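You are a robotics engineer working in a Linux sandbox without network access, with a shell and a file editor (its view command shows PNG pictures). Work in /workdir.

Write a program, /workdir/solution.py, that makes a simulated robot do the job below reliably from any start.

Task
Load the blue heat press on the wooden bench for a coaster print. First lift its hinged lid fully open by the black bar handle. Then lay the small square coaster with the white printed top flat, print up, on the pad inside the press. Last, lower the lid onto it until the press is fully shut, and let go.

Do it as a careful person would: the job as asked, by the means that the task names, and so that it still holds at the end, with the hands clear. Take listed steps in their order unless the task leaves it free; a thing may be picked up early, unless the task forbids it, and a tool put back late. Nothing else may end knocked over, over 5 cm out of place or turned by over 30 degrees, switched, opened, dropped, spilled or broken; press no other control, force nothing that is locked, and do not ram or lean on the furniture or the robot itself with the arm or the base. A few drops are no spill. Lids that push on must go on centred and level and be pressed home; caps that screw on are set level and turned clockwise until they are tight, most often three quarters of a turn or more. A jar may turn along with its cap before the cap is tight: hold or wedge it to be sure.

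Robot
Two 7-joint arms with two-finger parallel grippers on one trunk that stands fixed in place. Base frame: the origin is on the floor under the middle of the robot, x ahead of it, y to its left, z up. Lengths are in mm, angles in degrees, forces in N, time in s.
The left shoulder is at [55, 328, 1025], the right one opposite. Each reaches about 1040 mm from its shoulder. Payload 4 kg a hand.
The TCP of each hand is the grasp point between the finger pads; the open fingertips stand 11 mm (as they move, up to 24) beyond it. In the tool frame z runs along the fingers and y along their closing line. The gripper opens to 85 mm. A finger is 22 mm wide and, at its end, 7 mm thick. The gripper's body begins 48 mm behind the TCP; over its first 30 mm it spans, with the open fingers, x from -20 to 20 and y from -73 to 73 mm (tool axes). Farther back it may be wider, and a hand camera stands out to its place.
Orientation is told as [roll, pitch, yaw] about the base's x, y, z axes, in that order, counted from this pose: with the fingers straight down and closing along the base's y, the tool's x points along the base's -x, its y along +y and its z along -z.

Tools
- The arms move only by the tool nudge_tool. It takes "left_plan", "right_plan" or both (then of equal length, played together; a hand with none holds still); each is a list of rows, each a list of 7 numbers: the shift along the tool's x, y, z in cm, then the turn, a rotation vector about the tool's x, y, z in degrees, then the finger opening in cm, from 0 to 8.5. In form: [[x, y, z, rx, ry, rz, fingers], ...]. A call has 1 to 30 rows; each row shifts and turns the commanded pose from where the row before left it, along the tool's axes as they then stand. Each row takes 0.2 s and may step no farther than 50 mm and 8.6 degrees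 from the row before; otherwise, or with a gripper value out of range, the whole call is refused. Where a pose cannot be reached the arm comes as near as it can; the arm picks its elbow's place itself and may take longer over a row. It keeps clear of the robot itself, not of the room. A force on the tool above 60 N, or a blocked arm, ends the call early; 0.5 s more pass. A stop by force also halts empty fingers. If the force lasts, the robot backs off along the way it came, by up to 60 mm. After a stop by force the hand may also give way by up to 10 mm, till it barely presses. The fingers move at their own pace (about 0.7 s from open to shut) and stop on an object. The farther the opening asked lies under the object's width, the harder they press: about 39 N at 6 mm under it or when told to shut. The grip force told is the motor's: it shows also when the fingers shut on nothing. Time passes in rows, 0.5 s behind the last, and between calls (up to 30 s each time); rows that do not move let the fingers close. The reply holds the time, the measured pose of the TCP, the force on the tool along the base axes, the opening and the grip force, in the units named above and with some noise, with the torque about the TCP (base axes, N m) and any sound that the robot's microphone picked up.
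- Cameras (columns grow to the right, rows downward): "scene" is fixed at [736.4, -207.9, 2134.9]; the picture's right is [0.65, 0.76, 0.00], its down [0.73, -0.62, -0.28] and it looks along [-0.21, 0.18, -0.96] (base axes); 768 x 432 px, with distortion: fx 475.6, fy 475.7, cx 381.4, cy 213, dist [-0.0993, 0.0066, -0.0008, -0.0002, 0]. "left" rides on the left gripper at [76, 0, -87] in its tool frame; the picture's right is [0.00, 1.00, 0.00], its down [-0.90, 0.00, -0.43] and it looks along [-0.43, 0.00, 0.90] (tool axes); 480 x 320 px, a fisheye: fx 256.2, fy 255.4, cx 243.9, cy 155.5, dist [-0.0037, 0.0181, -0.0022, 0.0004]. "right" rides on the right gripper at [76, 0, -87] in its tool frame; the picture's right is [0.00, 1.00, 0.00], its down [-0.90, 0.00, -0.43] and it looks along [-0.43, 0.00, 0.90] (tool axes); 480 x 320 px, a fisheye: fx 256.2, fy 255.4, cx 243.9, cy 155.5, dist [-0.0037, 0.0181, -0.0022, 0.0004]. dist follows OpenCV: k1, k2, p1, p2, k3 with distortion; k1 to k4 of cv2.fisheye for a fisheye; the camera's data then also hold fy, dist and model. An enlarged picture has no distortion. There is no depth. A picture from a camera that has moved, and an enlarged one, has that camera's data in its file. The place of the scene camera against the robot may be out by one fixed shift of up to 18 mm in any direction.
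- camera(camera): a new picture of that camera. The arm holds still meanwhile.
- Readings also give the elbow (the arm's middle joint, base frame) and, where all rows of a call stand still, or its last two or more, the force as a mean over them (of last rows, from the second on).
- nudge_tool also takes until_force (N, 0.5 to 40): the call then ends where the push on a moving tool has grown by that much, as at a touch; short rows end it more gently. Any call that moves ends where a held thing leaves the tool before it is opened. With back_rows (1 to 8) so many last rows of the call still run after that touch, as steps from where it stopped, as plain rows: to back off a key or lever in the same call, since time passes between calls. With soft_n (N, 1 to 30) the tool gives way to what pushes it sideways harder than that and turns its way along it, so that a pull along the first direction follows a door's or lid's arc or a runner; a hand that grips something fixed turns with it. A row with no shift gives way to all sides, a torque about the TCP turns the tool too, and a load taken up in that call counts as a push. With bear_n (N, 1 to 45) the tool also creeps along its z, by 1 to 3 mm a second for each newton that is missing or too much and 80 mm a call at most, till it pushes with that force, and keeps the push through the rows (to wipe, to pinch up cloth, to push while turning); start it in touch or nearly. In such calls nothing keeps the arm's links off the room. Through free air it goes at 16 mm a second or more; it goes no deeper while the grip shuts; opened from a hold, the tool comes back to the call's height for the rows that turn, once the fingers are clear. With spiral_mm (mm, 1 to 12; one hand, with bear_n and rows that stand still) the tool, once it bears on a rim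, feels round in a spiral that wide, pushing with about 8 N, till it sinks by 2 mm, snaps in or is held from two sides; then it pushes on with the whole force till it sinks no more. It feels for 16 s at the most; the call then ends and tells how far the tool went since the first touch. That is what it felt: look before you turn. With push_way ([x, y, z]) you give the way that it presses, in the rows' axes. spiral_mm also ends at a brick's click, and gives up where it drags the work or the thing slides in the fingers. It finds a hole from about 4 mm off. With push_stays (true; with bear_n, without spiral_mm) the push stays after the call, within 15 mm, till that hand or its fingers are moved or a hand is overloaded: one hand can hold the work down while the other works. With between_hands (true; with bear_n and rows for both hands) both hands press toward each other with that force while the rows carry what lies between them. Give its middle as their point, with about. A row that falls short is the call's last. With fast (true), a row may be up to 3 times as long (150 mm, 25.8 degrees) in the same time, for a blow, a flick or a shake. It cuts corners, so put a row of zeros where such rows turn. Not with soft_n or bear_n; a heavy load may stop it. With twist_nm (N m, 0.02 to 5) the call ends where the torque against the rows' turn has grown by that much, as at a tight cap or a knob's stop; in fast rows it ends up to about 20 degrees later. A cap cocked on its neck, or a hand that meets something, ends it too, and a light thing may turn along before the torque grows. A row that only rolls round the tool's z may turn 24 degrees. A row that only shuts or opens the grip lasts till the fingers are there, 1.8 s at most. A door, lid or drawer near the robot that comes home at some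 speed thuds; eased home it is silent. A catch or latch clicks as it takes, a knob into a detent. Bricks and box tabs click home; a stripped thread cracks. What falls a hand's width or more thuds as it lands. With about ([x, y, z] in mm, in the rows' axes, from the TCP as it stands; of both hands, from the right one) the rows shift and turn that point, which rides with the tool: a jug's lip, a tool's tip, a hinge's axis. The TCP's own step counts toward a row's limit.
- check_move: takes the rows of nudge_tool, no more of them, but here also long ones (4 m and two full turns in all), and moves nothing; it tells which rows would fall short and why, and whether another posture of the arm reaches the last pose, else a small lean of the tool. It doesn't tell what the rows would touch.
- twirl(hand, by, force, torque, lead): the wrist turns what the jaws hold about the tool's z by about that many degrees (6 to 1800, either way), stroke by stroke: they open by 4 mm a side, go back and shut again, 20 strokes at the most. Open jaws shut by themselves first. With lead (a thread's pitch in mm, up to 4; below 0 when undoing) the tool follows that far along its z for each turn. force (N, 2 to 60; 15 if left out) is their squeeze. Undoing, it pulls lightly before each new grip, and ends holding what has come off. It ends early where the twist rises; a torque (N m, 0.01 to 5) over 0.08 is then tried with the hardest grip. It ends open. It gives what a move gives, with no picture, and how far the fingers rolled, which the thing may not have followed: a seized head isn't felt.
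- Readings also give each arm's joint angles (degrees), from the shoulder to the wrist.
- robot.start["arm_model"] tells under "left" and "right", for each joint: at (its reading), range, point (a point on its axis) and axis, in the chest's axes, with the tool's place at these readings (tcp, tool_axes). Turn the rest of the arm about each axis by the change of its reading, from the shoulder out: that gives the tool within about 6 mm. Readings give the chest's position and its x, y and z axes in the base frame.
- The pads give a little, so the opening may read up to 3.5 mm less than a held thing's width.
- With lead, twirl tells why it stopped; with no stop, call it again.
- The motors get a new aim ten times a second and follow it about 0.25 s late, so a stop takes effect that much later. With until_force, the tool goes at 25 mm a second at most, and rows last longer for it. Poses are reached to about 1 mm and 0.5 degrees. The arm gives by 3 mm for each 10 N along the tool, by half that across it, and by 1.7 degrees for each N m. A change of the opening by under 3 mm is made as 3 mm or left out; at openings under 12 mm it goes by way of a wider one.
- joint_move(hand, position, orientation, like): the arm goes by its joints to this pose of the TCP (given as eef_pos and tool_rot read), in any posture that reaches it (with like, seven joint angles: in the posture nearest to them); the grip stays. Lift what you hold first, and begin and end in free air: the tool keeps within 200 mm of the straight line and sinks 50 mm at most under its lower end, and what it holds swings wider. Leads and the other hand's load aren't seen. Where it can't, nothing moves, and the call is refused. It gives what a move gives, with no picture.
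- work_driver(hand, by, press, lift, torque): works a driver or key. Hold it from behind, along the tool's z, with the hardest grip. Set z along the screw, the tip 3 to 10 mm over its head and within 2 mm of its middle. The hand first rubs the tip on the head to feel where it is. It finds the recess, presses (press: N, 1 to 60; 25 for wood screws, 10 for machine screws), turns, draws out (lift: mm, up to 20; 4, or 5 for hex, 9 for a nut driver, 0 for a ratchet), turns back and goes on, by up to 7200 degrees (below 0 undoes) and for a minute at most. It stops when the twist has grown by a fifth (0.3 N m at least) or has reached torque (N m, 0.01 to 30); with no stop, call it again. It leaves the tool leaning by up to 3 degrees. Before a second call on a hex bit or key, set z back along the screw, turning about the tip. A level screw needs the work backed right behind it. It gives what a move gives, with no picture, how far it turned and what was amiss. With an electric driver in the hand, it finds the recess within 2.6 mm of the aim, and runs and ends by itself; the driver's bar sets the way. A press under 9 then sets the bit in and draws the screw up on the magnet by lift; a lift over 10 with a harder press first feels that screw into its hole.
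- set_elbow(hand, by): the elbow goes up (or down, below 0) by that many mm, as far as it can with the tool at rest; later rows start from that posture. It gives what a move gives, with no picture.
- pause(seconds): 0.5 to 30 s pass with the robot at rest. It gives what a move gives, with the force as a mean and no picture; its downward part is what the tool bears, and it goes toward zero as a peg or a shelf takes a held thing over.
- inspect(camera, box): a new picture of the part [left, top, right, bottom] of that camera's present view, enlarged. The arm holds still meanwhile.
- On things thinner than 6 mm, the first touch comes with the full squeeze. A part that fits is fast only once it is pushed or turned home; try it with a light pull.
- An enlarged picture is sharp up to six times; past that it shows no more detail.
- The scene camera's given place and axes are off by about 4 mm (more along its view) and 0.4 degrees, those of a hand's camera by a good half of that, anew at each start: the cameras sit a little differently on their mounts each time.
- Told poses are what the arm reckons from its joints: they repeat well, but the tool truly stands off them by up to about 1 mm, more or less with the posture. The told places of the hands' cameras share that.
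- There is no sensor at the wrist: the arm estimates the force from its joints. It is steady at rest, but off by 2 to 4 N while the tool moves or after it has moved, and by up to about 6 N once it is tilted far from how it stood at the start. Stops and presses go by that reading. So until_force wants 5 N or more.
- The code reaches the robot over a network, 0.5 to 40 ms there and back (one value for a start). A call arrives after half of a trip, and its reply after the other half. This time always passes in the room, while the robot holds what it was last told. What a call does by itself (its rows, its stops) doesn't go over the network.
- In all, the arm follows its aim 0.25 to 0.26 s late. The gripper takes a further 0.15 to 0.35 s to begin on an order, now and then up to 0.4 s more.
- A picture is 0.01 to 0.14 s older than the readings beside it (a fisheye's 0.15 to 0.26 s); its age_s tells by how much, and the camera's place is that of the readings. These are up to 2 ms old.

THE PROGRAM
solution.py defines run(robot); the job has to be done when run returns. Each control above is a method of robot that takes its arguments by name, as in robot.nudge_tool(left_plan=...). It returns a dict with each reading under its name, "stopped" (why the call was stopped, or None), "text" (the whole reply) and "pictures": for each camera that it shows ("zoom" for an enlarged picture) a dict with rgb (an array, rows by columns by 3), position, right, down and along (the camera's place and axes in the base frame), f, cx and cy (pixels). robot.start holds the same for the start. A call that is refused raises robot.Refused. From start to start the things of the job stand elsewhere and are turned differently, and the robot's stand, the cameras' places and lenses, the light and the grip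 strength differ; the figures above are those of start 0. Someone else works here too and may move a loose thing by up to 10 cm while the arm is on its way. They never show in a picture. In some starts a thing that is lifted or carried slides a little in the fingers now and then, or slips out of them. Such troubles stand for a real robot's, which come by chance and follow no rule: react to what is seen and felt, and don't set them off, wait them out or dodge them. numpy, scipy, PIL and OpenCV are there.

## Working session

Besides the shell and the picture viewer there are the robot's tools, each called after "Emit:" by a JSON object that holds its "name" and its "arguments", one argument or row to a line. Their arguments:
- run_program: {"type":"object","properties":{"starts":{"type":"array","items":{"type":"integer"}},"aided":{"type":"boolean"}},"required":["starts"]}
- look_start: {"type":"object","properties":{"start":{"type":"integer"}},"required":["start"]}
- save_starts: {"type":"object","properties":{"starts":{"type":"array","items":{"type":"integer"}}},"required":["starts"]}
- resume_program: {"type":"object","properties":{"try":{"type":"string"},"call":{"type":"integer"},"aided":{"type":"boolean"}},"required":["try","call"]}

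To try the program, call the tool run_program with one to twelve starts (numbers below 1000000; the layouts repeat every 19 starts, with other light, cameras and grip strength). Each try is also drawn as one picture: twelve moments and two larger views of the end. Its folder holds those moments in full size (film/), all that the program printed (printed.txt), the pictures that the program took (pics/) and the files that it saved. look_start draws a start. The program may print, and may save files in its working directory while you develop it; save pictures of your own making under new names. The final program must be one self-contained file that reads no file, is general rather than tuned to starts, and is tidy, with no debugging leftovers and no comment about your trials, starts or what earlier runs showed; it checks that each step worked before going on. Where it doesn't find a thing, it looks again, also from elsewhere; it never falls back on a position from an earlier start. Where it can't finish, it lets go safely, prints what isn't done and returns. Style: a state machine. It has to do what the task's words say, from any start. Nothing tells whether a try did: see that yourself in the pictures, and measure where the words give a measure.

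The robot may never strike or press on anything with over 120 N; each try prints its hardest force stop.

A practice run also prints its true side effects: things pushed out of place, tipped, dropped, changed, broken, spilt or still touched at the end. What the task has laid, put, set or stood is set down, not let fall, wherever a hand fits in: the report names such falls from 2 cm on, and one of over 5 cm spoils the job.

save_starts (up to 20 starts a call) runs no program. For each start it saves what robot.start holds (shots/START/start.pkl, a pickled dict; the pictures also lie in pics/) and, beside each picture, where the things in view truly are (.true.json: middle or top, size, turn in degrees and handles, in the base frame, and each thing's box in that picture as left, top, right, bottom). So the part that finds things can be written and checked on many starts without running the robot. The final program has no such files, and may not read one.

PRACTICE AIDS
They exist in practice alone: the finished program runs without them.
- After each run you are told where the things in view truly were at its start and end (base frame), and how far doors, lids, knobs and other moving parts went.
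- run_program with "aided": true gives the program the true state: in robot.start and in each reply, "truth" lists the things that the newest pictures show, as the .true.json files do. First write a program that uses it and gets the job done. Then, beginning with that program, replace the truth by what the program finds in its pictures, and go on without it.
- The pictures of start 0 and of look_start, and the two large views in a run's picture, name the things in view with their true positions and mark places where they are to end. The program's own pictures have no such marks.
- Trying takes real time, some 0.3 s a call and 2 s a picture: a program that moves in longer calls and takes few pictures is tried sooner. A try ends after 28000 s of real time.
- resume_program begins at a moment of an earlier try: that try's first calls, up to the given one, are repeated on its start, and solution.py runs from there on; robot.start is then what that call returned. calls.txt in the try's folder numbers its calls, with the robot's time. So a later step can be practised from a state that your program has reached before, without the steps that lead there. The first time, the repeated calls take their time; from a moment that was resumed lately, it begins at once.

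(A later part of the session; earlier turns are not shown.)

```bash
cd /workdir; cat dev/p2.py
```

```text
# ---------------------------------------------------------------- arms

class Trouble(Exception):
    """A step that cannot be done."""


def need(condition, trouble):
    if not condition:
        raise Trouble(trouble)


def hand(heading, pitch, roll):
    """Tool axes for fingers pitched down from a heading; at roll 0 the camera is on top, at 90 on the right."""
    return yawed(heading) @ pitched(pitch) @ np.column_stack([UP, -LEFT, AHEAD]) @ yawed(roll)


def turn_between(a, b):
    return Rotation.from_matrix(a.T @ b).as_rotvec(degrees=True)


class Arm:
    """One arm, moved to poses of the base frame. aim and aim_axes are its commanded pose."""

    def __init__(self, robot, side):
        self.robot, self.side = robot, side
        model = robot.start["arm_model"][side]
        self.shoulder = np.add(model["point"][1], robot.start["chest position"])
        self.hand_length = np.linalg.norm(np.subtract(model["point"][5], model["tcp"]))
        self.opening = OPEN
        self.read(robot.start)
        self.aim, self.aim_axes = self.position, self.axes
        self.home = self.position + 150 * UP
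        self.mount_error = find_mount_error(View(robot.start["pictures"][side]), self.position, self.axes, self.width)

    def read(self, reply):
        self.position = np.array(reply[self.side + "_eef_pos"], float)
        self.axes = Rotation.from_euler("xyz", reply[self.side + "_tool_rot"], degrees=True).as_matrix() @ TOOL_DOWN
        self.force = np.array(reply[self.side + "_force"], float)
        self.width = reply[self.side + "_gripper_width"]
        self.stopped, self.text = reply["stopped"], reply["text"]

    def look(self):
        return View(self.robot.camera(camera=self.side)["pictures"][self.side], self.width, self.mount_error)

    def follow(self, poses, step=40.0, turn=7.0, **guards):
        """Moves through (position, axes) pairs; tells whether the hand got to the last one."""
        waypoints = []
        position, axes = self.aim, self.aim_axes
        for goal, goal_axes in poses:
            rotation = turn_between(axes, goal_axes)
            count = int(max(np.linalg.norm(goal - position) / step, np.linalg.norm(rotation) / turn)) + 1
            for share in np.arange(1, count + 1) / count:
                waypoints.append((position + share * (goal - position),
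                                  axes @ Rotation.from_rotvec(share * rotation, degrees=True).as_matrix()))
            position, axes = waypoints[-1]
        return all(self.send(waypoints[i:i + 30], guards) for i in range(0, len(waypoints), 30))

    def send(self, waypoints, guards):
        rows = []
        position, axes = self.aim, self.aim_axes
        for goal, goal_axes in waypoints:
            rows.append(np.r_[(goal - position) @ axes / 10, turn_between(axes, goal_axes), self.opening / 10].tolist())
            position, axes = goal, goal_axes
        self.read(self.robot.nudge_tool(**{self.side + "_plan": rows}, **guards))
        return self.settle(position, axes)

    def settle(self, position, axes):
        """Tells whether the last move got to this pose, and notes where the next one starts."""
        load = np.linalg.norm(self.force)
        arrived = (not self.stopped and np.linalg.norm(self.position - position) < 7 + 0.6 * load
                   and np.linalg.norm(turn_between(self.axes, axes)) < 3 + 0.1 * load)
        LOG(self, 'SHORT', self.position - position, turn_between(self.axes, axes), when=not self.stopped and np.linalg.norm(self.position - position) > 4.5)
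        self.aim, self.aim_axes = (position, axes) if arrived else (self.position, self.axes)
        return arrived

    def go(self, position, axes=None, **how):
        """Moves a hand that touches nothing to a pose, reckoning from where it is measured to be."""
        axes = self.aim_axes if axes is None else axes
        self.aim, self.aim_axes = self.position, self.axes
        return self.follow([(position, axes)], **how)

    def shift(self, by, **how):
        return self.follow([(self.aim + by, self.aim_axes)], **how)

    def rise_to(self, height, axes=None):
        above = np.append(self.aim[:2], height)
        risen = any(self.aim[2] > height - 5 or self.go(above, axes) for _ in range(3))
        need(risen, f"the {self.side} hand cannot rise")

    def fingers(self, opening):
        if opening != self.opening:
            self.opening = opening
            self.shift(np.zeros(3))

    def raise_elbow(self):
        self.read(self.robot.set_elbow(hand=self.side, by=300))

    def wrist_offset(self, position, axes):
        """Where the wrist is, from the shoulder, with the tool in this pose."""
        return position - self.hand_length * axes[:, 2] - self.shoulder

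    def swing(self, position, axes, posture):
        """Goes by the joints to a pose, in the posture nearest to the given one; tells whether it did."""
        angles = Rotation.from_matrix(axes @ TOOL_DOWN.T).as_euler("xyz", degrees=True)
        for _ in range(4):
            try:
                self.read(self.robot.joint_move(hand=self.side, position=position.tolist(),
                                                orientation=angles.tolist(), like=posture))
            except self.robot.Refused:
                LOG(self, 'REFUSED', __import__('sys').exc_info()[1])
                nearer = Rotation.from_rotvec(turn_between(self.axes, axes) / 3, degrees=True).as_matrix()
                self.go(self.position + 25 * UP, self.axes @ nearer)
            else:
                return self.settle(position, axes)
        return False
```

```bash
cd /workdir; cat dev/p3.py
```

```text
# ---------------------------------------------------------------- sliding on the bench

# The shut hand as balls in the tool frame: middle and radius of knuckles, body and camera.
HAND_BALLS = (((0, 45, -50), 22), ((0, -45, -50), 22), ((0, 0, -110), 45), ((76, 0, -87), 28))
FINGERTIP = 24.0
COASTER_RADIUS = 71.0
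TOUCH_INSET = 16.0


class Room:
    """How far each place of the bench is from anything that stands on it, in the frame of its edge."""

    CELL = 5.0
    XS, YS = np.arange(-200, 600, CELL), np.arange(-700, 700, CELL)

    def __init__(self, views, edge, coaster):
        self.edge = edge
        local = grid(self.XS, self.YS)
        points = to_base(edge, local)
        free = (local[..., 0] < 10) | (np.abs(to_local(coaster, points)[..., :2]).max(-1) < PRINT_HALF + 10)
        usual = (np.abs(local[..., 0] - 150) < 130) & (np.linalg.norm(points - coaster[:3], axis=-1) < 250)
        for view in views:
            colours = view.colours(points)
            warm = usual & (colours @ WARM > 0.3)
            if warm.any():
                off = colours - np.median(colours[warm], axis=0)
                free |= (np.abs(off @ WARM) < 0.2) & (np.abs(off @ RED) < 0.12) & (np.abs(off[..., 0]) < 0.7)
        speck = cv2.getStructuringElement(cv2.MORPH_ELLIPSE, (7, 7))
        blocked = cv2.morphologyEx((~free).astype(np.uint8), cv2.MORPH_OPEN, speck)
        self.distance = self.CELL * cv2.distanceTransform(1 - blocked, cv2.DIST_L2, 5)

    def clearance(self, places):
        i = np.clip((places[..., 0] - self.XS[0]) / self.CELL + 0.5, 0, len(self.XS) - 1).astype(int)
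        j = np.clip((places[..., 1] - self.YS[0]) / self.CELL + 0.5, 0, len(self.YS) - 1).astype(int)
        return self.distance[i, j]

    def way_out(self, start):
        """The short way from start that ends farthest from what stands about and from the bench's edge."""
        ways = np.array([yawed(angle) @ (80 * AHEAD) for angle in range(0, 360, 10)])
        return ways[np.minimum(self.clearance(start + ways), 2 * (start + ways)[:, 0]).argmax()]

    def gap(self, places, axes):
        """The least gap round the coaster at places, and round a hand with these axes that presses on it."""
        tool = places + TOUCH_INSET * AHEAD
        to_edge = yawed(self.edge[3]).T @ axes
        balls = [(places, COASTER_RADIUS)] + [(tool + to_edge @ middle, radius) for middle, radius in HAND_BALLS]
        return np.array([self.clearance(middles) - radius for middles, radius in balls])

    def crowding(self, places, axes):
        return ((np.maximum(40 - self.gap(places, axes), 0) / 12) ** 2).sum(0)

    def leg_cost(self, a, b, axes):
        places = a[..., None, :] + np.linspace(0.05, 0.95, 10)[:, None] * (b - a)[..., None, :]
        return np.linalg.norm(b - a, axis=-1) * (1 + self.crowding(places, axes).mean(-1))

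    def route(self, start, goals, axes):
        """The cost and the first stop of the best way, of one or two legs, from start to one of the goals."""
        inland = grid(np.arange(30, max(start[0], 150) + 40, 20), start[1] + np.arange(-240, 241, 20))
        stops = np.vstack([goals, inland.reshape(-1, 3)])
        first = self.leg_cost(start * (1, 1, 0), stops, axes) + 15 * (np.arange(len(stops)) >= len(goals))
        second = self.leg_cost(stops[:, None], goals[None], axes) + 60 * self.crowding(goals, axes)
        second[:len(goals)][~np.eye(len(goals), dtype=bool)] = np.inf
        costs = first + second.min(1) + 60 * self.crowding(start, axes)
        return costs.min(), stops[costs.argmin()]


# ---------------------------------------------------------------- the job

UPRIGHT_POSTURE = [0.0, 10.0, 0.0, 85.0, 0.0, 70.0, -15.0]
PINCH_POSTURE = [-70.0, 30.0, -10.0, 120.0, -60.0, 90.0, -85.0]

# The fingers cage the bar at a slant, beside its middle, so the knuckles stay off the rising lid.
BAR_GRIP = BAR - 40 * LEFT
BAR_PITCH, BAR_ROLL, BAR_WIDE, BAR_CAGED = 32.0, -40.0, 82.0, 63.0
# The way in to the bar, as (short of it, above it): the lower knuckle has to pass over the lid's edge.
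BAR_ENTRY = ((90, 12), (32, 12), (10, 3))
BAR_SEAT = (4, 1)
WRIST_REACH = 716.0
# Places of the right hand in the press's frame.
OVER_LID, OVER_PAD, CLEAR_OF_LID = (-230, 0, 380), (-270, 20, 350), (-250, -40, 505)
PAD_MIDDLE = np.array([-48.0, 0.0, PAD_TOP + THICKNESS])

# Places of the left hand from which it looks over the bench, in the press's frame.
LOOKOUTS, LOOKOUT_HEIGHT = ((-255, 430), (-255, 700), (-255, 280), (-90, 380)), 290.0

# The coaster is pinched with its middle INSET inside the bench's edge and LEAD ahead of the fingertips.
INSET, LEAD = 11.0, 25.0
PINCH_HEADING, PINCH_OPENING, PINCH_STANDOFF = -65.0, 30.0, 65.0
BESIDE_PRESS = np.array([PAD_MIDDLE[0], PAD[3] + 120, 58])
OVER_RIM = np.array([PAD_MIDDLE[0], PAD[3] - 12, PAD_TOP + 30])
CARRY_PITCH = 35.0
HOVER, HIGH = 190.0, 330.0


class Job:
    """The state machine. Each state does a step, checks it and returns the next state."""

    def __init__(self, robot):
        self.robot = robot
        self.left, self.right = Arm(robot, "left"), Arm(robot, "right")
        self.press = self.pad = self.edge = self.coaster = self.first_view = None
        self.lid = 0.0
        self.handled = self.print_down = False
        self.views, self.way_back = [], []
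        self.undone = ["open the lid", "lay the coaster on the pad", "shut the lid"]

    def run(self):
        state, visits = self.get_ready, {}
        try:
            while state:
                visits[state] = visits.get(state, 0) + 1
                limit = 5 if state in (self.locate_press, self.open_lid, self.shut_lid) else 12
                need(visits[state] <= limit, f"the step '{state.__name__}' keeps failing")
                LOG(self, state)
                state = state()
        except (Trouble, self.robot.Refused) as trouble:
            self.let_go()
            print(f"Not done: {', '.join(self.undone)} ({trouble}).")
        else:
            print("Done: the coaster lies on the pad and the press is shut.")

    def finished(self, step):
        if step in self.undone:
            self.undone.remove(step)

    # ------------------------------------------------------------ the press and its lid

    def get_ready(self):
        self.press = find_press(View(self.robot.start["pictures"]["scene"]))
        for arm in (self.left, self.right):
            self.go_home(arm)
        return self.locate_press

    def go_home(self, arm):
        arm.rise_to(arm.home[2])
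        need(arm.swing(arm.home, hand(0, 65, 0), UPRIGHT_POSTURE), f"the {arm.side} arm cannot turn upright")

    def locate_press(self):
        arm = self.right
        for aside in (0, 250, -250):
            if self.press is None:
                arm.go(arm.home + (60, aside, 80), hand(0, 55, 0))
                self.press = find_press(arm.look())
        need(self.press is not None, "the press is not in sight")
        arm.go(to_base(self.press, OVER_LID), hand(self.press[3], 55, 0))
        self.press = find_press(arm.look())
        return self.locate_press if self.press is None else self.measure_hinge

    def measure_hinge(self):
        self.face_bar()
        self.press = refit_press(self.right.look(), self.press)
        return self.locate_press if self.press is None else self.open_lid

    def open_lid(self):
        self.turn_lid(LID_OPEN)
        if self.lid < LID_OPEN - 1.5:
            return self.open_lid
        self.finished("open the lid")
        self.pad = self.press
        self.clear_lid()
        return self.check_pad

    def shut_lid(self):
        if self.lid > LID_OPEN / 2:
            self.clear_lid()
        clicked = self.turn_lid(0.0)
        if self.lid > (1.5 if clicked else 0.6):
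            return self.shut_lid
        self.finished("shut the lid")
        self.right.shift(100 * UP - 40 * AHEAD)
        return None

    def bar_pose(self, angle, way=BAR_SEAT):
        """The tool's pose at the bar. The hand steepens as the lid rises, as far as the reach allows."""
        top = to_base(self.press, on_lid(BAR_GRIP, LID_OPEN))
        for steepest in range(40, 24, -1):
            if np.linalg.norm(self.right.wrist_offset(top, hand(self.press[3], steepest, 0))) < WRIST_REACH:
                break
        pitch = BAR_PITCH + (steepest - BAR_PITCH) * angle / LID_OPEN
        position = on_lid(BAR_GRIP, angle) + pitched(pitch) @ (-way[0], 0, way[1])
        return to_base(self.press, position), hand(self.press[3], pitch, BAR_ROLL)

    def face_bar(self):
        self.right.opening = BAR_WIDE
        self.right.go(*self.bar_pose(self.lid, BAR_ENTRY[0]))

    def clear_lid(self):
        self.right.go(to_base(self.press, CLEAR_OF_LID), hand(self.press[3], BAR_PITCH, BAR_ROLL))

    def read_lid(self):
        """Measures the lid's angle from where the right hand is, else from higher up."""
        angle = find_lid_angle(self.right.look(), self.press)
        if angle is None:
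            self.clear_lid()
            angle = find_lid_angle(self.right.look(), self.press)
        need(angle is not None, "the lid's handle is not in sight")
        self.lid = angle
        LOG(self, 'lid', round(angle, 2))

    def turn_lid(self, stop):
        """Leads the lid by its bar up to the stop at this angle and lets go; tells whether it clicked."""
        arm = self.right
        self.face_bar()
        self.read_lid()
        clicked = False
        if self.cage_bar():
            sense = 1 if stop > 0 else -1
            near = sense * max(sense * self.lid, sense * stop - 4)
            if arm.follow([self.bar_pose(angle) for angle in np.linspace(self.lid, near, 29)[1:]]):
                LOG(self, 'near')
                arm.follow([self.bar_pose(angle) for angle in np.linspace(near, stop + 4.5 * sense, 22)[1:]],
                           until_force=12)
                clicked = "click" in arm.text
                LOG(self, 'stop', clicked)
        self.leave_bar()
        self.read_lid()
        return clicked

    def cage_bar(self):
        """Slips the fingers round the bar and narrows them; tells whether they sit freely on it."""
        arm = self.right
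        arm.follow([self.bar_pose(self.lid, way) for way in BAR_ENTRY[:2]], step=15)
        if not arm.go(*self.bar_pose(self.lid, BAR_ENTRY[2]), step=3, until_force=25):
            return False
        LOG(self, 'entered')
        arm.opening = BAR_CAGED
        arrived = arm.follow([self.bar_pose(self.lid)], step=2)
        LOG(self, 'caged')
        return arrived and np.linalg.norm(arm.force) < 30

    def leave_bar(self):
        arm = self.right
        ahead = arm.aim_axes[:, 2]
        above = np.cross(ahead, yawed(self.press[3]) @ LEFT)
        ways = np.subtract(BAR_ENTRY[::-1], BAR_SEAT)
        poses = [(arm.aim - short * ahead + over * above, arm.aim_axes) for short, over in ways]
        arm.opening = BAR_WIDE
        arm.follow(poses[:1], step=2)
        LOG(self, 'opened')
        arm.follow(poses[1:], step=12)

    # ------------------------------------------------------------ finding the coaster

    def find_coaster(self, view, near, spread):
        """The coaster by its print or, once it has been handled and may have turned over, by its back."""
        coaster = find_print(view, near, spread)
        self.print_down = coaster is None and self.handled
        return find_back(view, near, spread) if self.print_down else coaster

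    def watch_pad(self):
        """A picture of the pad from the right hand; it also renews the pad's pose."""
        self.right.opening = OPEN
        self.right.go(to_base(self.press, OVER_PAD), hand(self.press[3], 55, 0))
        view = self.right.look()
        pad = refit_pad(view, self.pad)
        if pad is not None:
            self.pad = pad
        LOG(self, 'pad', pad)
        return view

    def check_pad(self):
        coaster = find_print(self.watch_pad(), moved(self.pad, PAD_MIDDLE), 170)
        LOG(self, 'on pad', coaster)
        if coaster is None:
            return self.survey
        self.coaster = coaster
        if np.linalg.norm(to_local(self.pad, coaster[:3]) - PAD_MIDDLE) > 20:
            return self.centre
        self.finished("lay the coaster on the pad")
        return self.shut_lid

    def survey(self):
        """Looks down on the bench beside the press for the coaster, the bench's edge and what stands there."""
        self.left.opening = OPEN
        self.left.rise_to(self.pad[2] + LOOKOUT_HEIGHT)
        self.views = []
        for ahead, aside in LOOKOUTS:
            self.left.go(to_base(self.pad, (ahead, aside, LOOKOUT_HEIGHT)), hand(self.pad[3], 65, 0))
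            view = self.left.look()
            self.views.append(view)
            if self.edge is None:
                self.edge = find_bench_edge(view, moved(self.pad, (-300, aside, 0)), 90)
            self.coaster = self.find_coaster(view, moved(self.pad, (ahead + 155, aside, THICKNESS)), 360)
            LOG(self, 'edge', self.edge, 'coaster', self.coaster)
            self.first_view = self.first_view or view
            if self.edge is not None and self.coaster is not None:
                return self.inspect
        need(self.edge is not None, "the bench's edge is not in sight")
        need(self.handled, "the coaster is not in sight")
        return self.find_leaning

    def find_leaning(self):
        """Finds a coaster that has fallen against something by what has changed on the bench."""
        patch = find_newcomer(self.first_view, self.views[0], to_base(self.pad, (-100, 430, 20)), 360)
        need(patch is not None, "the fallen coaster is not in sight")
        self.coaster = np.r_[patch[:2], self.edge[2] + THICKNESS, 0]
        LOG(self, 'patch', patch)
        return self.slide

    def inspect(self):
        """Looks at the coaster from right above it."""
        arm = self.left
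        arm.opening = SHUT
        arm.rise_to(self.edge[2] + HOVER)
        arm.go(self.coaster[:3] + HOVER * UP, self.upright(0))
        view = arm.look()
        coaster = self.find_coaster(view, self.coaster, 130)
        LOG(self, 'coaster', coaster)
        if coaster is None:
            return self.survey
        self.coaster = coaster
        self.views.append(view)
        place = to_local(self.edge, coaster[:3])
        if place[0] < 40:
            edge = find_bench_edge(view, moved(self.edge, place[1] * LEFT), 12)
            self.edge = self.edge if edge is None else edge
            LOG(self, 'edge', edge)
        return self.pinch if self.overhangs(5) else self.slide

    # ------------------------------------------------------------ sliding the coaster

    def upright(self, yaw):
        """The left hand upright over the coaster, camera toward yaw, leaning out as far as the reach needs."""
        outward = (self.coaster[:3] - self.left.shoulder) * (1, 1, 0)
        lean = np.arcsin(np.clip((np.linalg.norm(outward) - 560) / self.left.hand_length, 0, 0.6))
        return Rotation.from_rotvec(lean * np.cross(unit(outward), UP)).as_matrix() @ hand(yaw, 90, 0)

    def pinch_pose(self, place):
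        """The tool's pose for pinching a coaster at this place of the edge's frame, fingertips off the bench."""
        along = yawed(PINCH_HEADING) @ AHEAD
        tip_x = -17.0
        tip_y = place[1] - (LEAD - along[0] * (place[0] - tip_x)) / along[1]
        position = to_base(self.edge, np.array([tip_x, tip_y, THICKNESS / 2]) - FINGERTIP * along)
        return position, hand(self.edge[3] + PINCH_HEADING, 0, 90)

    def wrist_room(self, place):
        """How far the wrist stays from the shoulder while the coaster is lifted from this place."""
        wrist = self.left.wrist_offset(*self.pinch_pose(place))
        return np.hypot(wrist[0], wrist[1]) if wrist[1] > 100 else 0

    def pinch_places(self):
        places = grid([INSET], np.arange(-500, 500, 10))[0]
        places = np.array([place for place in places if 300 < self.wrist_room(place) < 470])
        need(len(places), "the bench's edge is out of reach")
        return places

    def overhangs(self, slack):
        place = to_local(self.edge, self.coaster[:3])
        return abs(place[0] - INSET) < slack and 292 < self.wrist_room(place) < 490

    def press_on(self, arm, spot, axes, above=14):
        """Sets the shut fingertips on a spot with a light push; gives the height at which they touched, or None."""
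        lowest = FINGERTIP * axes[:, 2] - (11 * abs(axes[2, 0]) + 7 * abs(axes[2, 1])) * UP
        if not arm.go(spot - lowest + above * UP, axes, step=25):
            return None
        arm.go(spot - lowest - 12 * UP, step=2, until_force=6)
        if not arm.stopped:
            return None
        height = arm.position[2] + lowest[2]
        arm.shift(-3 * UP)
        LOG(self, 'touch', round(height, 1))
        return height

    def finger_offset(self, arm):
        """Where the fingertips stand on the coaster, from its middle."""
        return (arm.position + FINGERTIP * arm.axes[:, 2] - self.coaster[:3]) * (1, 1, 0)

    def slide(self):
        """Draws the coaster under the fingertips round what is in the way, until it overhangs the edge."""
        arm, inward = self.left, yawed(self.edge[3]) @ AHEAD
        room, goals = Room(self.views, self.edge, self.coaster), self.pinch_places()
        start = to_local(self.edge, self.coaster[:3])
        yaw = min(range(-105, 106, 15), key=lambda yaw: room.route(start, goals, self.upright(yaw))[0] + abs(yaw) / 2)
        arm.opening, axes = SHUT, self.upright(yaw)
        LOG(self, 'yaw', yaw, room.gap(start, axes), room=room)
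        spot = self.coaster[:3] + TOUCH_INSET * inward
        arm.go(spot + HOVER * UP, axes)
        top = self.press_on(arm, spot, axes, 70 if self.handled else 14)
        if top is not None and top > spot[2] + 8:
            return self.flatten
        for _ in range(0 if top is None else 6):
            coaster = self.find_coaster(arm.look(), self.coaster, 40)
            LOG(self, 'coaster', coaster)
            if coaster is None:
                break
            self.coaster = coaster
            offset = self.finger_offset(arm)
            if np.linalg.norm(offset) > 34:
                break
            self.set_bench_height(top - THICKNESS)
            if self.overhangs(2) or offset @ inward < 0:
                break
            place = to_local(self.edge, coaster[:3])
            leg = (to_base(self.edge, room.route(place, goals, axes)[1]) - coaster[:3]) * (1, 1, 0)
            leg *= min(1, 150 / np.linalg.norm(leg))
            LOG(self, 'leg', leg, 'offset', offset)
            self.coaster[:3] += leg
            if not arm.shift(leg, step=10):
                break
        self.lift_fingers(arm)
        return self.inspect

    def flatten(self):
        """Draws a coaster that leans on something into the open, bearing on it as it sinks."""
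        arm = self.left
        way = Room(self.views, self.edge, self.coaster).way_out(to_local(self.edge, self.coaster[:3]))
        arm.shift(yawed(self.edge[3]) @ way, step=4, bear_n=6, push_way=(-UP @ arm.aim_axes).tolist())
        LOG(self, 'drawn', way)
        self.lift_fingers(arm)
        return self.survey

    def set_bench_height(self, height):
        self.pad = np.r_[self.pad[:2], height, self.pad[3]]
        self.edge[2], self.coaster[2] = height, height + THICKNESS

    def lift_fingers(self, arm):
        arm.shift(12 * UP, step=4)

    def centre(self):
        """Draws the coaster from the pad's rim to its middle with the right hand's fingertips."""
        arm, axes = self.right, hand(self.pad[3], 55, 0)
        middle = to_base(self.pad, PAD_MIDDLE)
        spot = self.coaster[:3] + TOUCH_INSET * unit(middle - self.coaster[:3])
        arm.opening = SHUT
        arm.go(spot - 110 * axes[:, 2], axes)
        top = self.press_on(arm, spot, axes)
        for _ in range(0 if top is None else 3):
            coaster = find_print(arm.look(), self.coaster, 40)
            LOG(self, 'coaster', coaster)
            if coaster is None:
                break
            self.coaster = coaster
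            leg = (middle - coaster[:3]) * (1, 1, 0)
            if np.linalg.norm(leg) < 6 or np.linalg.norm(self.finger_offset(arm)) > 40:
                break
            self.coaster[:3] += leg
            if not arm.shift(leg, step=8):
                break
        self.lift_fingers(arm)
        arm.shift(-110 * axes[:, 2])
        return self.check_pad

    # ------------------------------------------------------------ carrying the coaster

    def holding(self):
        return bool(self.way_back) and 1.5 < self.left.width < THICKNESS + 4

    def pinch(self):
        arm = self.left
        position, axes = self.pinch_pose(to_local(self.edge, self.coaster[:3]))
        standoff = position - PINCH_STANDOFF * axes[:, 2]
        arm.opening = PINCH_OPENING
        arm.rise_to(self.edge[2] + HIGH)
        need(arm.swing(standoff + HIGH * UP, axes, PINCH_POSTURE), "the left hand cannot turn level")
        LOG(self, 'swung')
        arm.go(standoff + 140 * UP)
        seen = self.find_coaster(arm.look(), self.coaster, 40)
        LOG(self, 'seen', seen)
        if seen is None or np.linalg.norm(seen[:3] - self.coaster[:3]) > 15:
            return self.withdraw
        if not arm.go(standoff, step=20):
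            return self.withdraw
        LOG(self, 'standoff')
        arm.go(position, step=5, until_force=8)
        LOG(self, 'in')
        self.way_back = [(arm.aim, axes)]
        arm.fingers(SHUT)
        return self.carry if self.holding() else self.put_back

    def carry(self):
        """Takes the coaster low over the bench to the press, turns it print up if need be and brings it over the pad.

        The hand stays pitched, and so its wrist high, until the elbow is raised for the level hand.
        """
        arm = self.left
        offset = (self.coaster[:3] - arm.aim) @ arm.aim_axes * (1, 0, 1)
        roll = 270 if self.print_down else 90

        def held(place, heading, pitch, roll):
            axes = hand(self.pad[3] + heading, pitch, roll)
            return to_base(self.pad, place) - axes @ offset, axes
        start = to_local(self.pad, self.coaster[:3])
        lift = [(arm.aim + 15 * UP, arm.aim_axes), held(start + (15, -10, 45), PINCH_HEADING, 25, 90)]
        turn = [held(BESIDE_PRESS + (0, 20, 50), -90, CARRY_PITCH, turned) for turned in range(90, roll, 45)]
        rise = [held(OVER_RIM + (0, 95, 30), -90, CARRY_PITCH, roll), held(OVER_RIM + 25 * UP, -90, 18, roll)]
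        if (self.convey(lift, 10) and self.convey([held(BESIDE_PRESS, -85, CARRY_PITCH, 90)], 30)
                and self.convey(turn + rise, 25)):
            arm.raise_elbow()
            LOG(self, 'elbow')
            if self.convey([held(OVER_RIM, -90, 0, roll)], 15):
                return self.lay
        return self.put_back if self.holding() else self.withdraw

    def convey(self, poses, step):
        """Moves the left hand through poses; tells whether it got there and still holds the coaster."""
        arrived = self.left.follow(poses, step=step)
        LOG(self, 'leg')
        if arrived:
            self.way_back[:0] = poses[::-1]
        return arrived and self.holding()

    def lay(self):
        """Sets the coaster on the pad, its middle inside the rim and the fingers outside."""
        arm = self.left
        coaster = find_print(self.watch_pad(), moved(self.pad, OVER_RIM + THICKNESS / 2 * UP), 60)
        LOG(self, 'in hand', coaster)
        arm.shift(np.zeros(3))
        if not self.holding():
            return self.withdraw
        if coaster is None:
            return self.put_back
        lead = (coaster[:3] - arm.position) @ arm.axes[:, 2] - FINGERTIP
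        place = to_base(self.pad, (PAD_MIDDLE[0], PAD[3] - max(lead - 8, 12), PAD_TOP + THICKNESS))
        arm.go(arm.position + place - coaster[:3] + 8 * UP, step=10)
        arm.shift(-8.5 * UP, step=2, until_force=6)
        LOG(self, 'down', round(lead, 1))
        self.release()
        return self.withdraw

    def put_back(self):
        """Retraces the coaster's way and sets it down where it was taken."""
        arm, (position, axes) = self.left, self.way_back[-1]
        arm.follow(self.way_back[:-1], step=20)
        arm.follow([(position, axes)], step=3, until_force=8)
        self.release()
        return self.withdraw

    def release(self):
        """Opens the fingers and draws them off the coaster, lifting the wrist clear of what stands behind."""
        arm, along = self.left, self.left.aim_axes[:, 2]
        self.way_back = []
        arm.fingers(24.0)
        tilt = Rotation.from_rotvec(12 * unit(np.cross(UP, along)), degrees=True).as_matrix()
        arm.follow([(arm.aim - PINCH_STANDOFF * along + 4 * UP, tilt @ arm.aim_axes)], step=12)
        LOG(self, 'released')

    def withdraw(self):
        """Takes the empty left hand up, away from the press and upright again."""
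        arm = self.left
        self.handled, self.way_back = True, []
        levelling = np.cross(arm.aim_axes[:, 2], yawed(self.edge[3] + PINCH_HEADING) @ AHEAD)
        arm.rise_to(self.edge[2] + HIGH, Rotation.from_rotvec(levelling).as_matrix() @ arm.aim_axes)
        arm.go(np.append(arm.home[:2], arm.aim[2]))
        LOG(self, 'back')
        self.go_home(arm)
        return self.check_pad

    def let_go(self):
        """Puts a held coaster back where it was taken. Every other state ends with its hand free."""
        if self.holding():
            self.put_back()
            self.left.rise_to(self.edge[2] + HIGH)


def run(robot):
    Job(robot).run()
```

```bash
cd /workdir; tail -14 solution.py; sed -n 80,92p runs/029_start2/calls.txt | cut -c1-200; ls runs | tail -5
```

```text
    tapes = view.colours(to_base(coaster, [TAPES, TAPES @ yawed(90)])) - white
    orange = (tapes @ WARM > 0.5) & (tapes[..., 0] > -0.6)
    return plain.mean() > 0.7 and (orange.any() or np.isnan(tapes).all((1, 2)).any())
WAY=(-14,79,0); STEP=4; BEAR=15

def run(robot):
    now = robot.start
    axes = Rotation.from_euler("xyz", now["left_tool_rot"], degrees=True).as_matrix() @ TOOL_DOWN
    print(now['left_eef_pos'], now['left_force'])
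    way = np.array(WAY, float); n = int(np.linalg.norm(way) / STEP)
    rows = [[0, 0, 0, 0, 0, 0, 0]] * 4 + [list(way / n @ axes / 10) + [0, 0, 0, 0]] * n
    r = robot.nudge_tool(left_plan=rows[:30], bear_n=BEAR, push_way=(-UP @ axes).tolist())
    print(r['left_eef_pos'], r['left_force'], r['stopped'])
    r = robot.nudge_tool(left_plan=[list(40 * UP @ axes / 10) + [0, 0, 0, 0]] * 4)
80 168.2 s nudge_tool
81 168.2 s camera
82 173.2 s nudge_tool
83 175.2 s nudge_tool
84 181.3 s nudge_tool
85 182.0 s nudge_tool
86 186.6 s nudge_tool
87 187.9 s nudge_tool
88 189.8 s nudge_tool
89 193.6 s nudge_tool
90 193.6 s camera
91 195.9 s nudge_tool
92 196.0 s camera
027_start1
027_start4
028_start1
028_start4
029_start2
```

Emit:
{"name": "resume_program", "arguments": {
  "try": "029_start2",
  "call": 85
}}

```text
start 2: the program ran to its end; ended at 189 s after 2 calls; force stops 0; side effects: coaster tipped; picture: runs/030_start2/film.png
truly, at the start (base frame, mm): heat press lid middle [662.0, -250.0, 1024.0], turned to -0.0 degrees (shut 0.0, open 60.0); wood coaster middle [637.0, 282.0, 902.0], turned 22.0 degrees; steel tumbler middle [510.0, 400.0, 965.0], turned 0.0 degrees; heat press power switch middle [453.0, -130.0, 948.0], turned to -20.0 degrees (shut -20.0, open 20.0); heat press middle [700.0, -250.0, 975.0], turned -90.0 degrees; tumbler press power switch middle [713.0, 445.0, 959.0], turned to -20.0 degrees (shut -20.0, open 20.0); steel tumbler middle [510.0, 700.0, 965.0], turned 0.0 degrees
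truly, at the end (base frame, mm): 
truly, parts that move: heat press lid turns from 0 (shut) to 60 (open) degrees: -0 at the start, -0 to 60 on the way, 60 at the end; heat press power switch turns from -20 (shut) to 20 (open) degrees: -20 at the start, -20 to -20 on the way, -20 at the end; tumbler press power switch turns from -20 (shut) to 20 (open) degrees: -20 at the start, -20 to -20 on the way, -20 at the end; tumbler press clamp turns from 0 (shut) to 100 (open) degrees: 100 at the start, 100 to 100 on the way, 100 at the end
[514.3, -30.9, 950.6] [-0.8, 1.4, 8.3]
[500.0, 44.4, 924.3] [1.9, -5.6, 8.7] None
```

View /workdir/runs/030_start2/film.png

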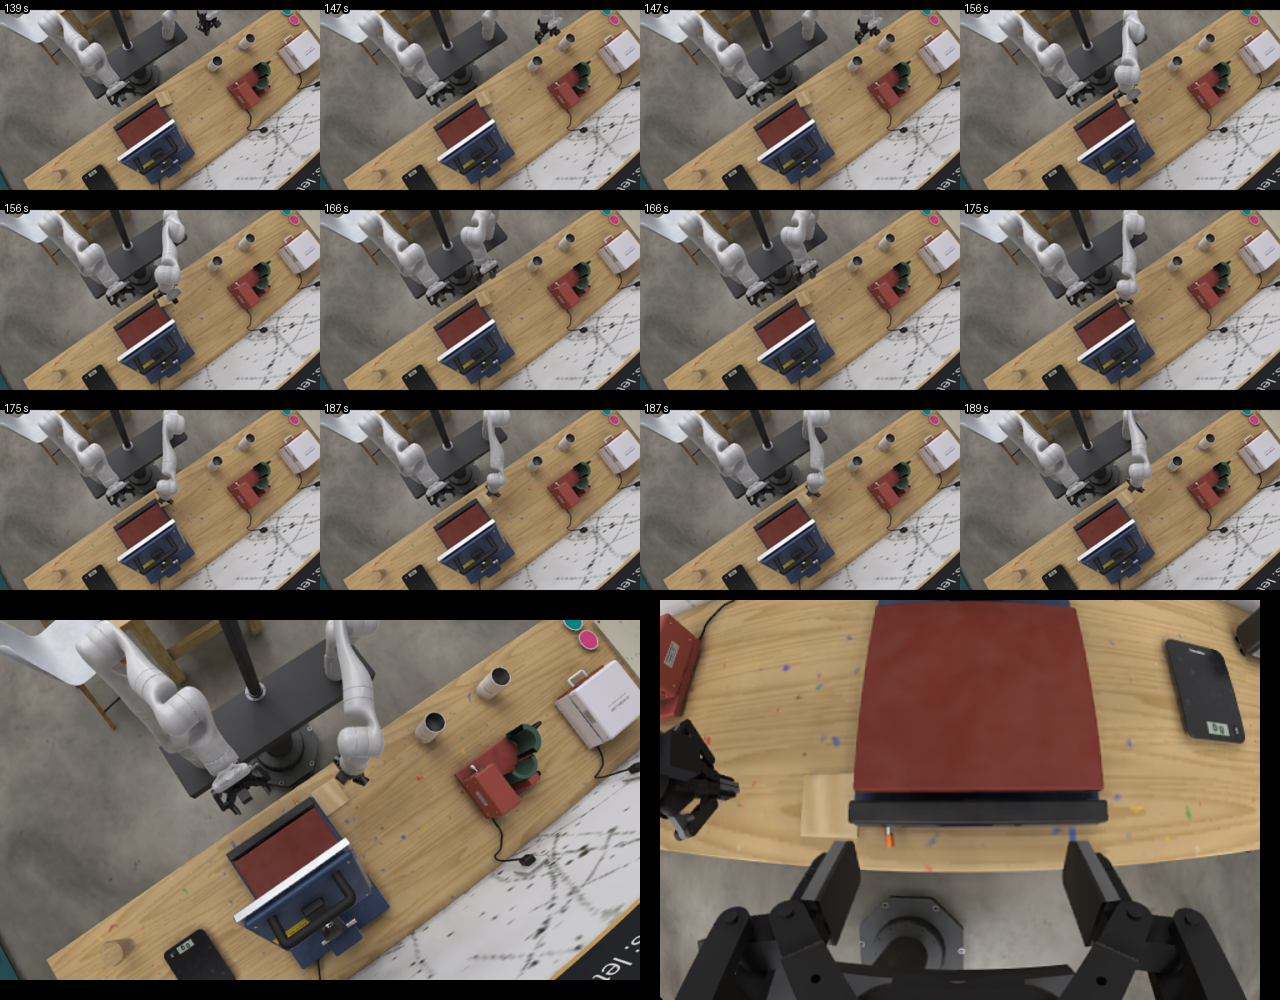

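```bash
cd /workdir; grep -v '^$' runs/029_start2/printed.txt | cut -c1-220 | head -90; cat dev/log.py
```

```text
Done: the coaster lies on the pad and the press is shut.
check_pad survey inspect survey inspect slide flatten survey inspect slide flatten survey inspect slide flatten survey inspect slide inspect pinch carry withdraw check_pad survey inspect slide inspect pinch carry lay wit


def LOG(job, *a, room=None, when=True):
    if not when: return
    import sys
    def f(x):
        if isinstance(x, np.ndarray): return '[' + ' '.join('%.1f' % v for v in x.ravel()) + ']'
        return getattr(x, '__name__', str(x))
    arm = job.__dict__.get('_arm')
    arm = Arm.LAST
    s = ' '.join(f(x) for x in a)
    if arm is not None:
        r = arm.RAW
        s += ' | t%.0f %s p%s F%s w%.1f q%s %s' % (r['t'], arm.side[0], [round(v) for v in arm.position], [round(v) for v in arm.force], arm.width, [round(v) for v in r[arm.side + '_joint angles']], (arm.stopped or '')[:70])
    open('log.txt', 'a').write(s.replace(', ', ' ') + '\n')
    if room is not None:
        job._n = job.__dict__.get('_n', 0) + 1
        cv2.imwrite('room%d.png' % job._n, np.clip(room.distance[::-1, ::-1] * 2, 0, 255).astype(np.uint8))
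    if callable(a[0]): TRACE.append(a[0].__name__)


TRACE = []
Arm.LAST = None
_read = Arm.read
def _read2(self, reply):
    _read(self, reply); self.RAW = reply; Arm.LAST = self
    extra = [l for l in reply['text'].split('\n') if 'heard' in l or 'reach' in l or 'stopped' in l or 'short' in l]
    if extra: open('log.txt', 'a').write('     ! t%.0f %s\n' % (reply['t'], ' / '.join(extra)[:220]))
Arm.read = _read2
_run = run
def run(robot):
    _run(robot); print(' '.join(TRACE))
```

```bash
cd /workdir; cut -c1-200 runs/029_start2/log.txt | head -90
```

```text
check_pad | t140 r p[431 -227 1249] F[-2 0 2] w85.1 q[-15 -14 -29 90 2 68 -16] 
pad [698.7 -248.1 900.0 0.0] | t141 r p[430 -229 1250] F[-1 1 -1] w85.1 q[-15 -14 -28 89 2 70 -15] 
on pad None | t141 r p[430 -229 1250] F[-1 1 -1] w85.1 q[-15 -14 -28 89 2 70 -15] 
survey | t141 r p[430 -229 1250] F[-1 1 -1] w85.1 q[-15 -14 -28 89 2 70 -15] 
edge [407.3 181.7 900.0 -0.1] coaster None | t143 l p[444 181 1190] F[0 -1 3] w85.1 q[-2 -2 -30 88 11 72 -30] 
edge [407.3 181.7 900.0 -0.1] coaster None | t147 l p[444 451 1191] F[-1 -1 2] w85.1 q[-18 -5 7 90 -10 72 26] 
edge [407.3 181.7 900.0 -0.1] coaster [503.1 -29.9 905.0 77.7] | t151 l p[443 34 1191] F[0 0 2] w85.1 q[21 13 -38 73 30 83 -58] 
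inspect | t151 l p[443 34 1191] F[0 0 2] w85.1 q[21 13 -38 73 30 83 -58] 
coaster None | t153 l p[502 -30 1095] F[-1 -1 3] w0.0 q[25 40 -38 47 24 97 -51] 
survey | t153 l p[502 -30 1095] F[-1 -1 3] w0.0 q[25 40 -38 47 24 97 -51] 
     ! t156 left hand out of reach, approached as far as the arm can: row 3 (row 3: joint 6 at its end (1 is at the shoulder); short by 8.0 mm and 0.0 degrees)
SHORT [0.4 0.8 -7.8] [0.0 0.0 -0.2] | t156 l p[504 -29 1182] F[1 -1 2] w85.1 q[36 43 -17 17 14 118 -42] 
edge [407.3 181.7 900.0 -0.1] coaster None | t159 l p[444 180 1190] F[1 -3 0] w85.1 q[16 -2 -14 88 12 73 -31] 
edge [407.3 181.7 900.0 -0.1] coaster None | t161 l p[443 452 1190] F[1 -3 2] w85.1 q[-2 -6 22 90 -8 72 24] 
edge [407.3 181.7 900.0 -0.1] coaster [503.0 -29.7 905.0 77.6] | t166 l p[442 33 1190] F[0 -1 0] w85.1 q[31 12 -25 73 26 82 -56] 
inspect | t166 l p[442 33 1190] F[0 -1 0] w85.1 q[31 12 -25 73 26 82 -56] 
coaster [498.2 -31.2 905.0 76.8] | t168 l p[502 -31 1094] F[0 -4 3] w0.0 q[29 38 -25 47 15 95 -47] 
slide | t168 l p[502 -31 1094] F[0 -4 3] w0.0 q[29 38 -25 47 15 95 -47] 
yaw 105 [-1.0 34.0 41.9 22.0 109.8] | t168 l p[502 -31 1094] F[0 -4 3] w0.0 q[29 38 -25 47 15 95 -47] 
     ! t181 stopped in row 28 (left hand): the force on the tool changed by as much as was asked; the commanded pose now lies on the row's line, as far along as the tool got
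touch 926.1 | t182 l p[514 -31 950] F[-1 1 8] w0.0 q[37 40 -3 67 2 72 -144] 
flatten | t182 l p[514 -31 950] F[-1 1 8] w0.0 q[37 40 -3 67 2 72 -144] 
SHORT [-0.1 0.5 -22.4] [0.1 -0.6 -0.0] | t187 l p[500 49 925] F[0 -2 2] w0.0 q[30 34 -3 83 2 61 -138] 
drawn [-13.9 78.8 0.0] | t187 l p[500 49 925] F[0 -2 2] w0.0 q[30 34 -3 83 2 61 -138] 
survey | t188 l p[500 48 937] F[-1 -1 3] w0.0 q[31 33 -3 82 2 63 -138] 
edge [407.3 181.7 900.0 -0.1] coaster [500.0 -41.1 905.0 81.8] | t194 l p[443 182 1190] F[1 -1 2] w85.1 q[21 -3 -8 88 12 73 -31] 
inspect | t194 l p[443 182 1190] F[1 -1 2] w85.1 q[21 -3 -8 88 12 73 -31] 
coaster [498.9 -27.1 905.0 80.5] | t196 l p[500 -42 1095] F[1 -2 3] w0.0 q[34 37 -16 46 10 94 -45] 
slide | t196 l p[500 -42 1095] F[1 -2 3] w0.0 q[34 37 -16 46 10 94 -45] 
yaw 105 [-6.0 39.0 36.0 25.0 109.8] | t196 l p[500 -42 1095] F[1 -2 3] w0.0 q[34 37 -16 46 10 94 -45] 
     ! t208 stopped in row 29 (left hand): the force on the tool changed by as much as was asked; the commanded pose now lies on the row's line, as far along as the tool got
touch 925.5 | t208 l p[515 -28 950] F[0 0 6] w0.0 q[40 40 4 67 -3 72 -141] 
flatten | t208 l p[515 -28 950] F[0 0 6] w0.0 q[40 40 4 67 -3 72 -141] 
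SHORT [1.1 0.6 -18.1] [-0.0 0.3 -0.1] | t213 l p[503 52 929] F[0 -2 2] w0.0 q[35 33 5 83 -3 62 -134] 
drawn [-13.9 78.8 0.0] | t213 l p[503 52 929] F[0 -2 2] w0.0 q[35 33 5 83 -3 62 -134] 
survey | t214 l p[502 52 940] F[-1 -3 0] w0.0 q[35 32 5 82 -3 64 -135] 
edge [407.3 181.7 900.0 -0.1] coaster [496.5 -36.7 905.0 83.8] | t221 l p[443 182 1190] F[0 -3 2] w85.1 q[28 -3 -2 88 12 73 -31] 
inspect | t221 l p[443 182 1190] F[0 -3 2] w85.1 q[28 -3 -2 88 12 73 -31] 
coaster [497.6 -21.7 905.0 83.5] | t224 l p[497 -35 1097] F[0 -2 2] w0.0 q[37 36 -7 47 4 95 -42] 
slide | t224 l p[497 -35 1097] F[0 -2 2] w0.0 q[37 36 -7 47 4 95 -42] 
yaw 105 [-6.0 43.0 35.0 26.0 110.8] | t224 l p[497 -35 1097] F[0 -2 2] w0.0 q[37 36 -7 47 4 95 -42] 
     ! t237 stopped in row 27 (left hand): the force on the tool changed by as much as was asked; the commanded pose now lies on the row's line, as far along as the tool got
touch 924.1 | t238 l p[514 -22 948] F[-1 1 7] w0.0 q[44 40 14 67 -10 73 -136] 
flatten | t238 l p[514 -22 948] F[-1 1 7] w0.0 q[44 40 14 67 -10 73 -136] 
SHORT [-1.5 -0.8 -20.7] [0.0 0.0 0.0] | t242 l p[499 56 925] F[1 0 1] w0.0 q[40 34 14 83 -9 63 -129] 
drawn [-13.9 78.8 0.0] | t242 l p[499 56 925] F[1 0 1] w0.0 q[40 34 14 83 -9 63 -129] 
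survey | t244 l p[499 56 936] F[-2 -2 0] w0.0 q[40 33 14 82 -9 65 -129] 
edge [407.3 181.7 900.0 -0.1] coaster [496.2 -17.0 905.0 -2.0] | t249 l p[443 181 1189] F[2 -3 3] w85.1 q[37 -3 6 88 13 73 -32] 
inspect | t249 l p[443 181 1189] F[2 -3 3] w85.1 q[37 -3 6 88 13 73 -32] 
coaster [498.2 -21.1 905.0 -1.5] | t252 l p[496 -18 1095] F[1 -1 2] w0.0 q[39 36 2 47 -1 97 -38] 
slide | t252 l p[496 -18 1095] F[1 -1 2] w0.0 q[39 36 2 47 -1 97 -38] 
yaw 90 [-16.0 38.0 41.0 15.0 107.0] | t252 l p[496 -18 1095] F[1 -1 2] w0.0 q[39 36 2 47 -1 97 -38] 
     ! t266 stopped in row 8 (left hand): the force on the tool changed by as much as was asked; the commanded pose now lies on the row's line, as far along as the tool got
touch 904.7 | t266 l p[515 -22 929] F[-2 0 7] w0.0 q[47 41 19 70 -13 70 -119] 
coaster [497.2 -18.1 905.0 -1.4] | t266 l p[515 -22 929] F[-2 0 7] w0.0 q[47 41 19 70 -13 70 -119] 
leg [-43.6 143.5 -0.0] offset [18.0 -3.9 -0.0] | t266 l p[515 -22 929] F[-2 0 7] w0.0 q[47 41 19 70 -13 70 -119] 
coaster [454.7 123.9 904.7 -1.0] | t270 l p[472 120 929] F[1 -5 6] w0.0 q[40 27 20 96 -11 58 -107] 
leg [-36.4 117.8 -0.0] offset [18.2 -4.2 0.0] | t270 l p[472 120 929] F[1 -5 6] w0.0 q[40 27 20 96 -11 58 -107] 
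coaster [418.5 242.4 904.7 -2.5] | t274 l p[436 239 929] F[1 -7 10] w0.0 q[30 18 22 110 -9 52 -94] 
inspect | t276 l p[435 241 936] F[-1 -2 2] w0.0 q[30 17 22 109 -9 54 -94] 
coaster [418.1 244.2 904.7 -2.3] | t280 l p[419 242 1094] F[1 -2 -1] w0.0 q[24 8 13 90 -2 83 -12] 
edge [407.7 244.3 899.7 0.0] | t280 l p[419 242 1094] F[1 -2 -1] w0.0 q[24 8 13 90 -2 83 -12] 
pinch | t280 l p[419 242 1094] F[1 -2 -1] w0.0 q[24 8 13 90 -2 83 -12] 
swung | t289 l p[353 340 1232] F[1 -4 1] w29.9 q[-99 19 -48 116 -62 103 -141] 
seen [414.1 245.8 904.7 -2.6] | t291 l p[352 339 1042] F[-1 -3 5] w29.9 q[-88 48 -38 128 -49 76 -116] 
standoff | t293 l p[352 341 903] F[3 -2 2] w29.9 q[-83 70 -29 124 -42 64 -103] 
in | t296 l p[380 281 902] F[1 -4 3] w29.9 q[-78 74 -35 130 -52 52 -96] 
carry | t298 l p[380 281 902] F[1 -4 5] w4.8 q[-78 74 -35 130 -52 52 -96] 
leg | t300 l p[398 266 970] F[0 -3 4] w5.3 q[-73 35 -43 134 -59 50 -121] 
     ! t302 stopped in row 8 (left hand): the held thing left the tool; the commanded pose is now the measured one
leg | t302 l p[553 134 978] F[0 -3 4] w0.0 q[-34 40 -40 103 -50 45 -151] stopped in row 8 (left hand): the held thing left the tool; the comman
withdraw | t302 l p[553 134 978] F[0 -3 4] w0.0 q[-34 40 -40 103 -50 45 -151] stopped in row 8 (left hand): the held thing left the tool; the comman
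back | t306 l p[373 336 1230] F[1 -3 2] w0.0 q[-102 24 -59 114 -60 95 -142] 
check_pad | t315 l p[373 336 1279] F[0 -3 4] w0.0 q[-10 -14 -4 80 -3 89 5] 
pad [699.1 -248.5 899.7 0.1] | t316 r p[430 -229 1250] F[-2 1 0] w85.1 q[-15 -14 -28 89 2 70 -15] 
on pad None | t316 r p[430 -229 1250] F[-2 1 0] w85.1 q[-15 -14 -28 89 2 70 -15] 
survey | t316 r p[430 -229 1250] F[-2 1 0] w85.1 q[-15 -14 -28 89 2 70 -15] 
edge [407.7 244.3 899.7 0.0] coaster [542.4 84.5 904.7 1.7] | t318 l p[444 180 1190] F[-1 -1 3] w85.1 q[-2 -2 -31 87 11 73 -30] 
inspect | t318 l p[444 180 1190] F[-1 -1 3] w85.1 q[-2 -2 -31 87 11 73 -30] 
coaster [541.7 85.2 904.7 1.8] | t321 l p[543 85 1094] F[0 -1 1] w0.0 q[13 36 -31 52 18 96 -38] 
slide | t321 l p[543 85 1094] F[0 -1 1] w0.0 q[13 36 -31 52 18 96 -38] 
yaw 0 [89.0 93.0 168.0 115.0 92.0] | t321 l p[543 85 1094] F[0 -1 1] w0.0 q[13 36 -31 52 18 96 -38] 
     ! t332 stopped in row 9 (left hand): the force on the tool changed by as much as was asked; the commanded pose now lies on the row's line, as far along as the tool got
touch 904.5 | t333 l p[557 85 928] F[0 -1 6] w0.0 q[11 42 -28 72 19 70 -40] 
coaster [540.8 85.1 904.7 1.7] | t333 l p[557 85 928] F[0 -1 6] w0.0 q[11 42 -28 72 19 70 -40] 
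leg [-91.3 119.0 -0.0] offset [16.6 0.2 -0.0] | t333 l p[557 85 928] F[0 -1 6] w0.0 q[11 42 -28 72 19 70 -40] 
coaster [451.7 201.2 904.5 1.9] | t337 l p[468 202 929] F[2 -4 6] w0.0 q[-4 26 -30 100 15 58 -31] 
leg [-33.0 43.0 -0.0] offset [16.2 1.0 0.0] | t337 l p[468 202 929] F[2 -4 6] w0.0 q[-4 26 -30 100 15 58 -31] 
coaster [418.5 243.7 904.5 4.2] | t339 l p[435 246 928] F[3 -2 8] w0.0 q[-11 21 -30 108 12 54 -25] 
inspect | t341 l p[433 247 937] F[0 -2 0] w0.0 q[-11 20 -31 107 12 56 -24] 
```

```bash
cd /workdir; sed -i 's/^WAY=.*/WAY=(45,50,0); STEP=3; BEAR=10/' solution.py; grep ^WAY solution.py
```

```text
WAY=(45,50,0); STEP=3; BEAR=10
```

Emit:
{"name": "resume_program", "arguments": {
  "try": "029_start2",
  "call": 85
}}

```text
start 2: the program ran to its end; ended at 189 s after 2 calls; force stops 0; side effects: coaster tipped; picture: runs/031_start2/film.png
truly, at the start (base frame, mm): heat press lid middle [662.0, -250.0, 1024.0], turned to -0.0 degrees (shut 0.0, open 60.0); wood coaster middle [637.0, 282.0, 902.0], turned 22.0 degrees; steel tumbler middle [510.0, 400.0, 965.0], turned 0.0 degrees; heat press power switch middle [453.0, -130.0, 948.0], turned to -20.0 degrees (shut -20.0, open 20.0); heat press middle [700.0, -250.0, 975.0], turned -90.0 degrees; tumbler press power switch middle [713.0, 445.0, 959.0], turned to -20.0 degrees (shut -20.0, open 20.0); steel tumbler middle [510.0, 700.0, 965.0], turned 0.0 degrees
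truly, at the end (base frame, mm): heat press lid middle [744.0, -250.0, 1218.0], turned to 60.0 degrees (shut 0.0, open 60.0); wood coaster middle [527.0, -2.0, 902.0], turned 0.0 degrees; heat press pad top [650.0, -250.0, 992.0], turned -90.0 degrees; heat press power switch middle [453.0, -130.0, 948.0], turned to -20.0 degrees (shut -20.0, open 20.0); heat press middle [700.0, -250.0, 975.0], turned -90.0 degrees; steel tumbler middle [510.0, 400.0, 965.0], turned 0.0 degrees
truly, parts that move: heat press lid turns from 0 (shut) to 60 (open) degrees: -0 at the start, -0 to 60 on the way, 60 at the end; heat press power switch turns from -20 (shut) to 20 (open) degrees: -20 at the start, -20 to -20 on the way, -20 at the end; tumbler press power switch turns from -20 (shut) to 20 (open) degrees: -20 at the start, -20 to -20 on the way, -20 at the end
[514.3, -30.9, 950.6] [-0.8, 1.4, 8.3]
[557.2, 16.5, 929.2] [-3.9, -6.9, 11.1] None
```

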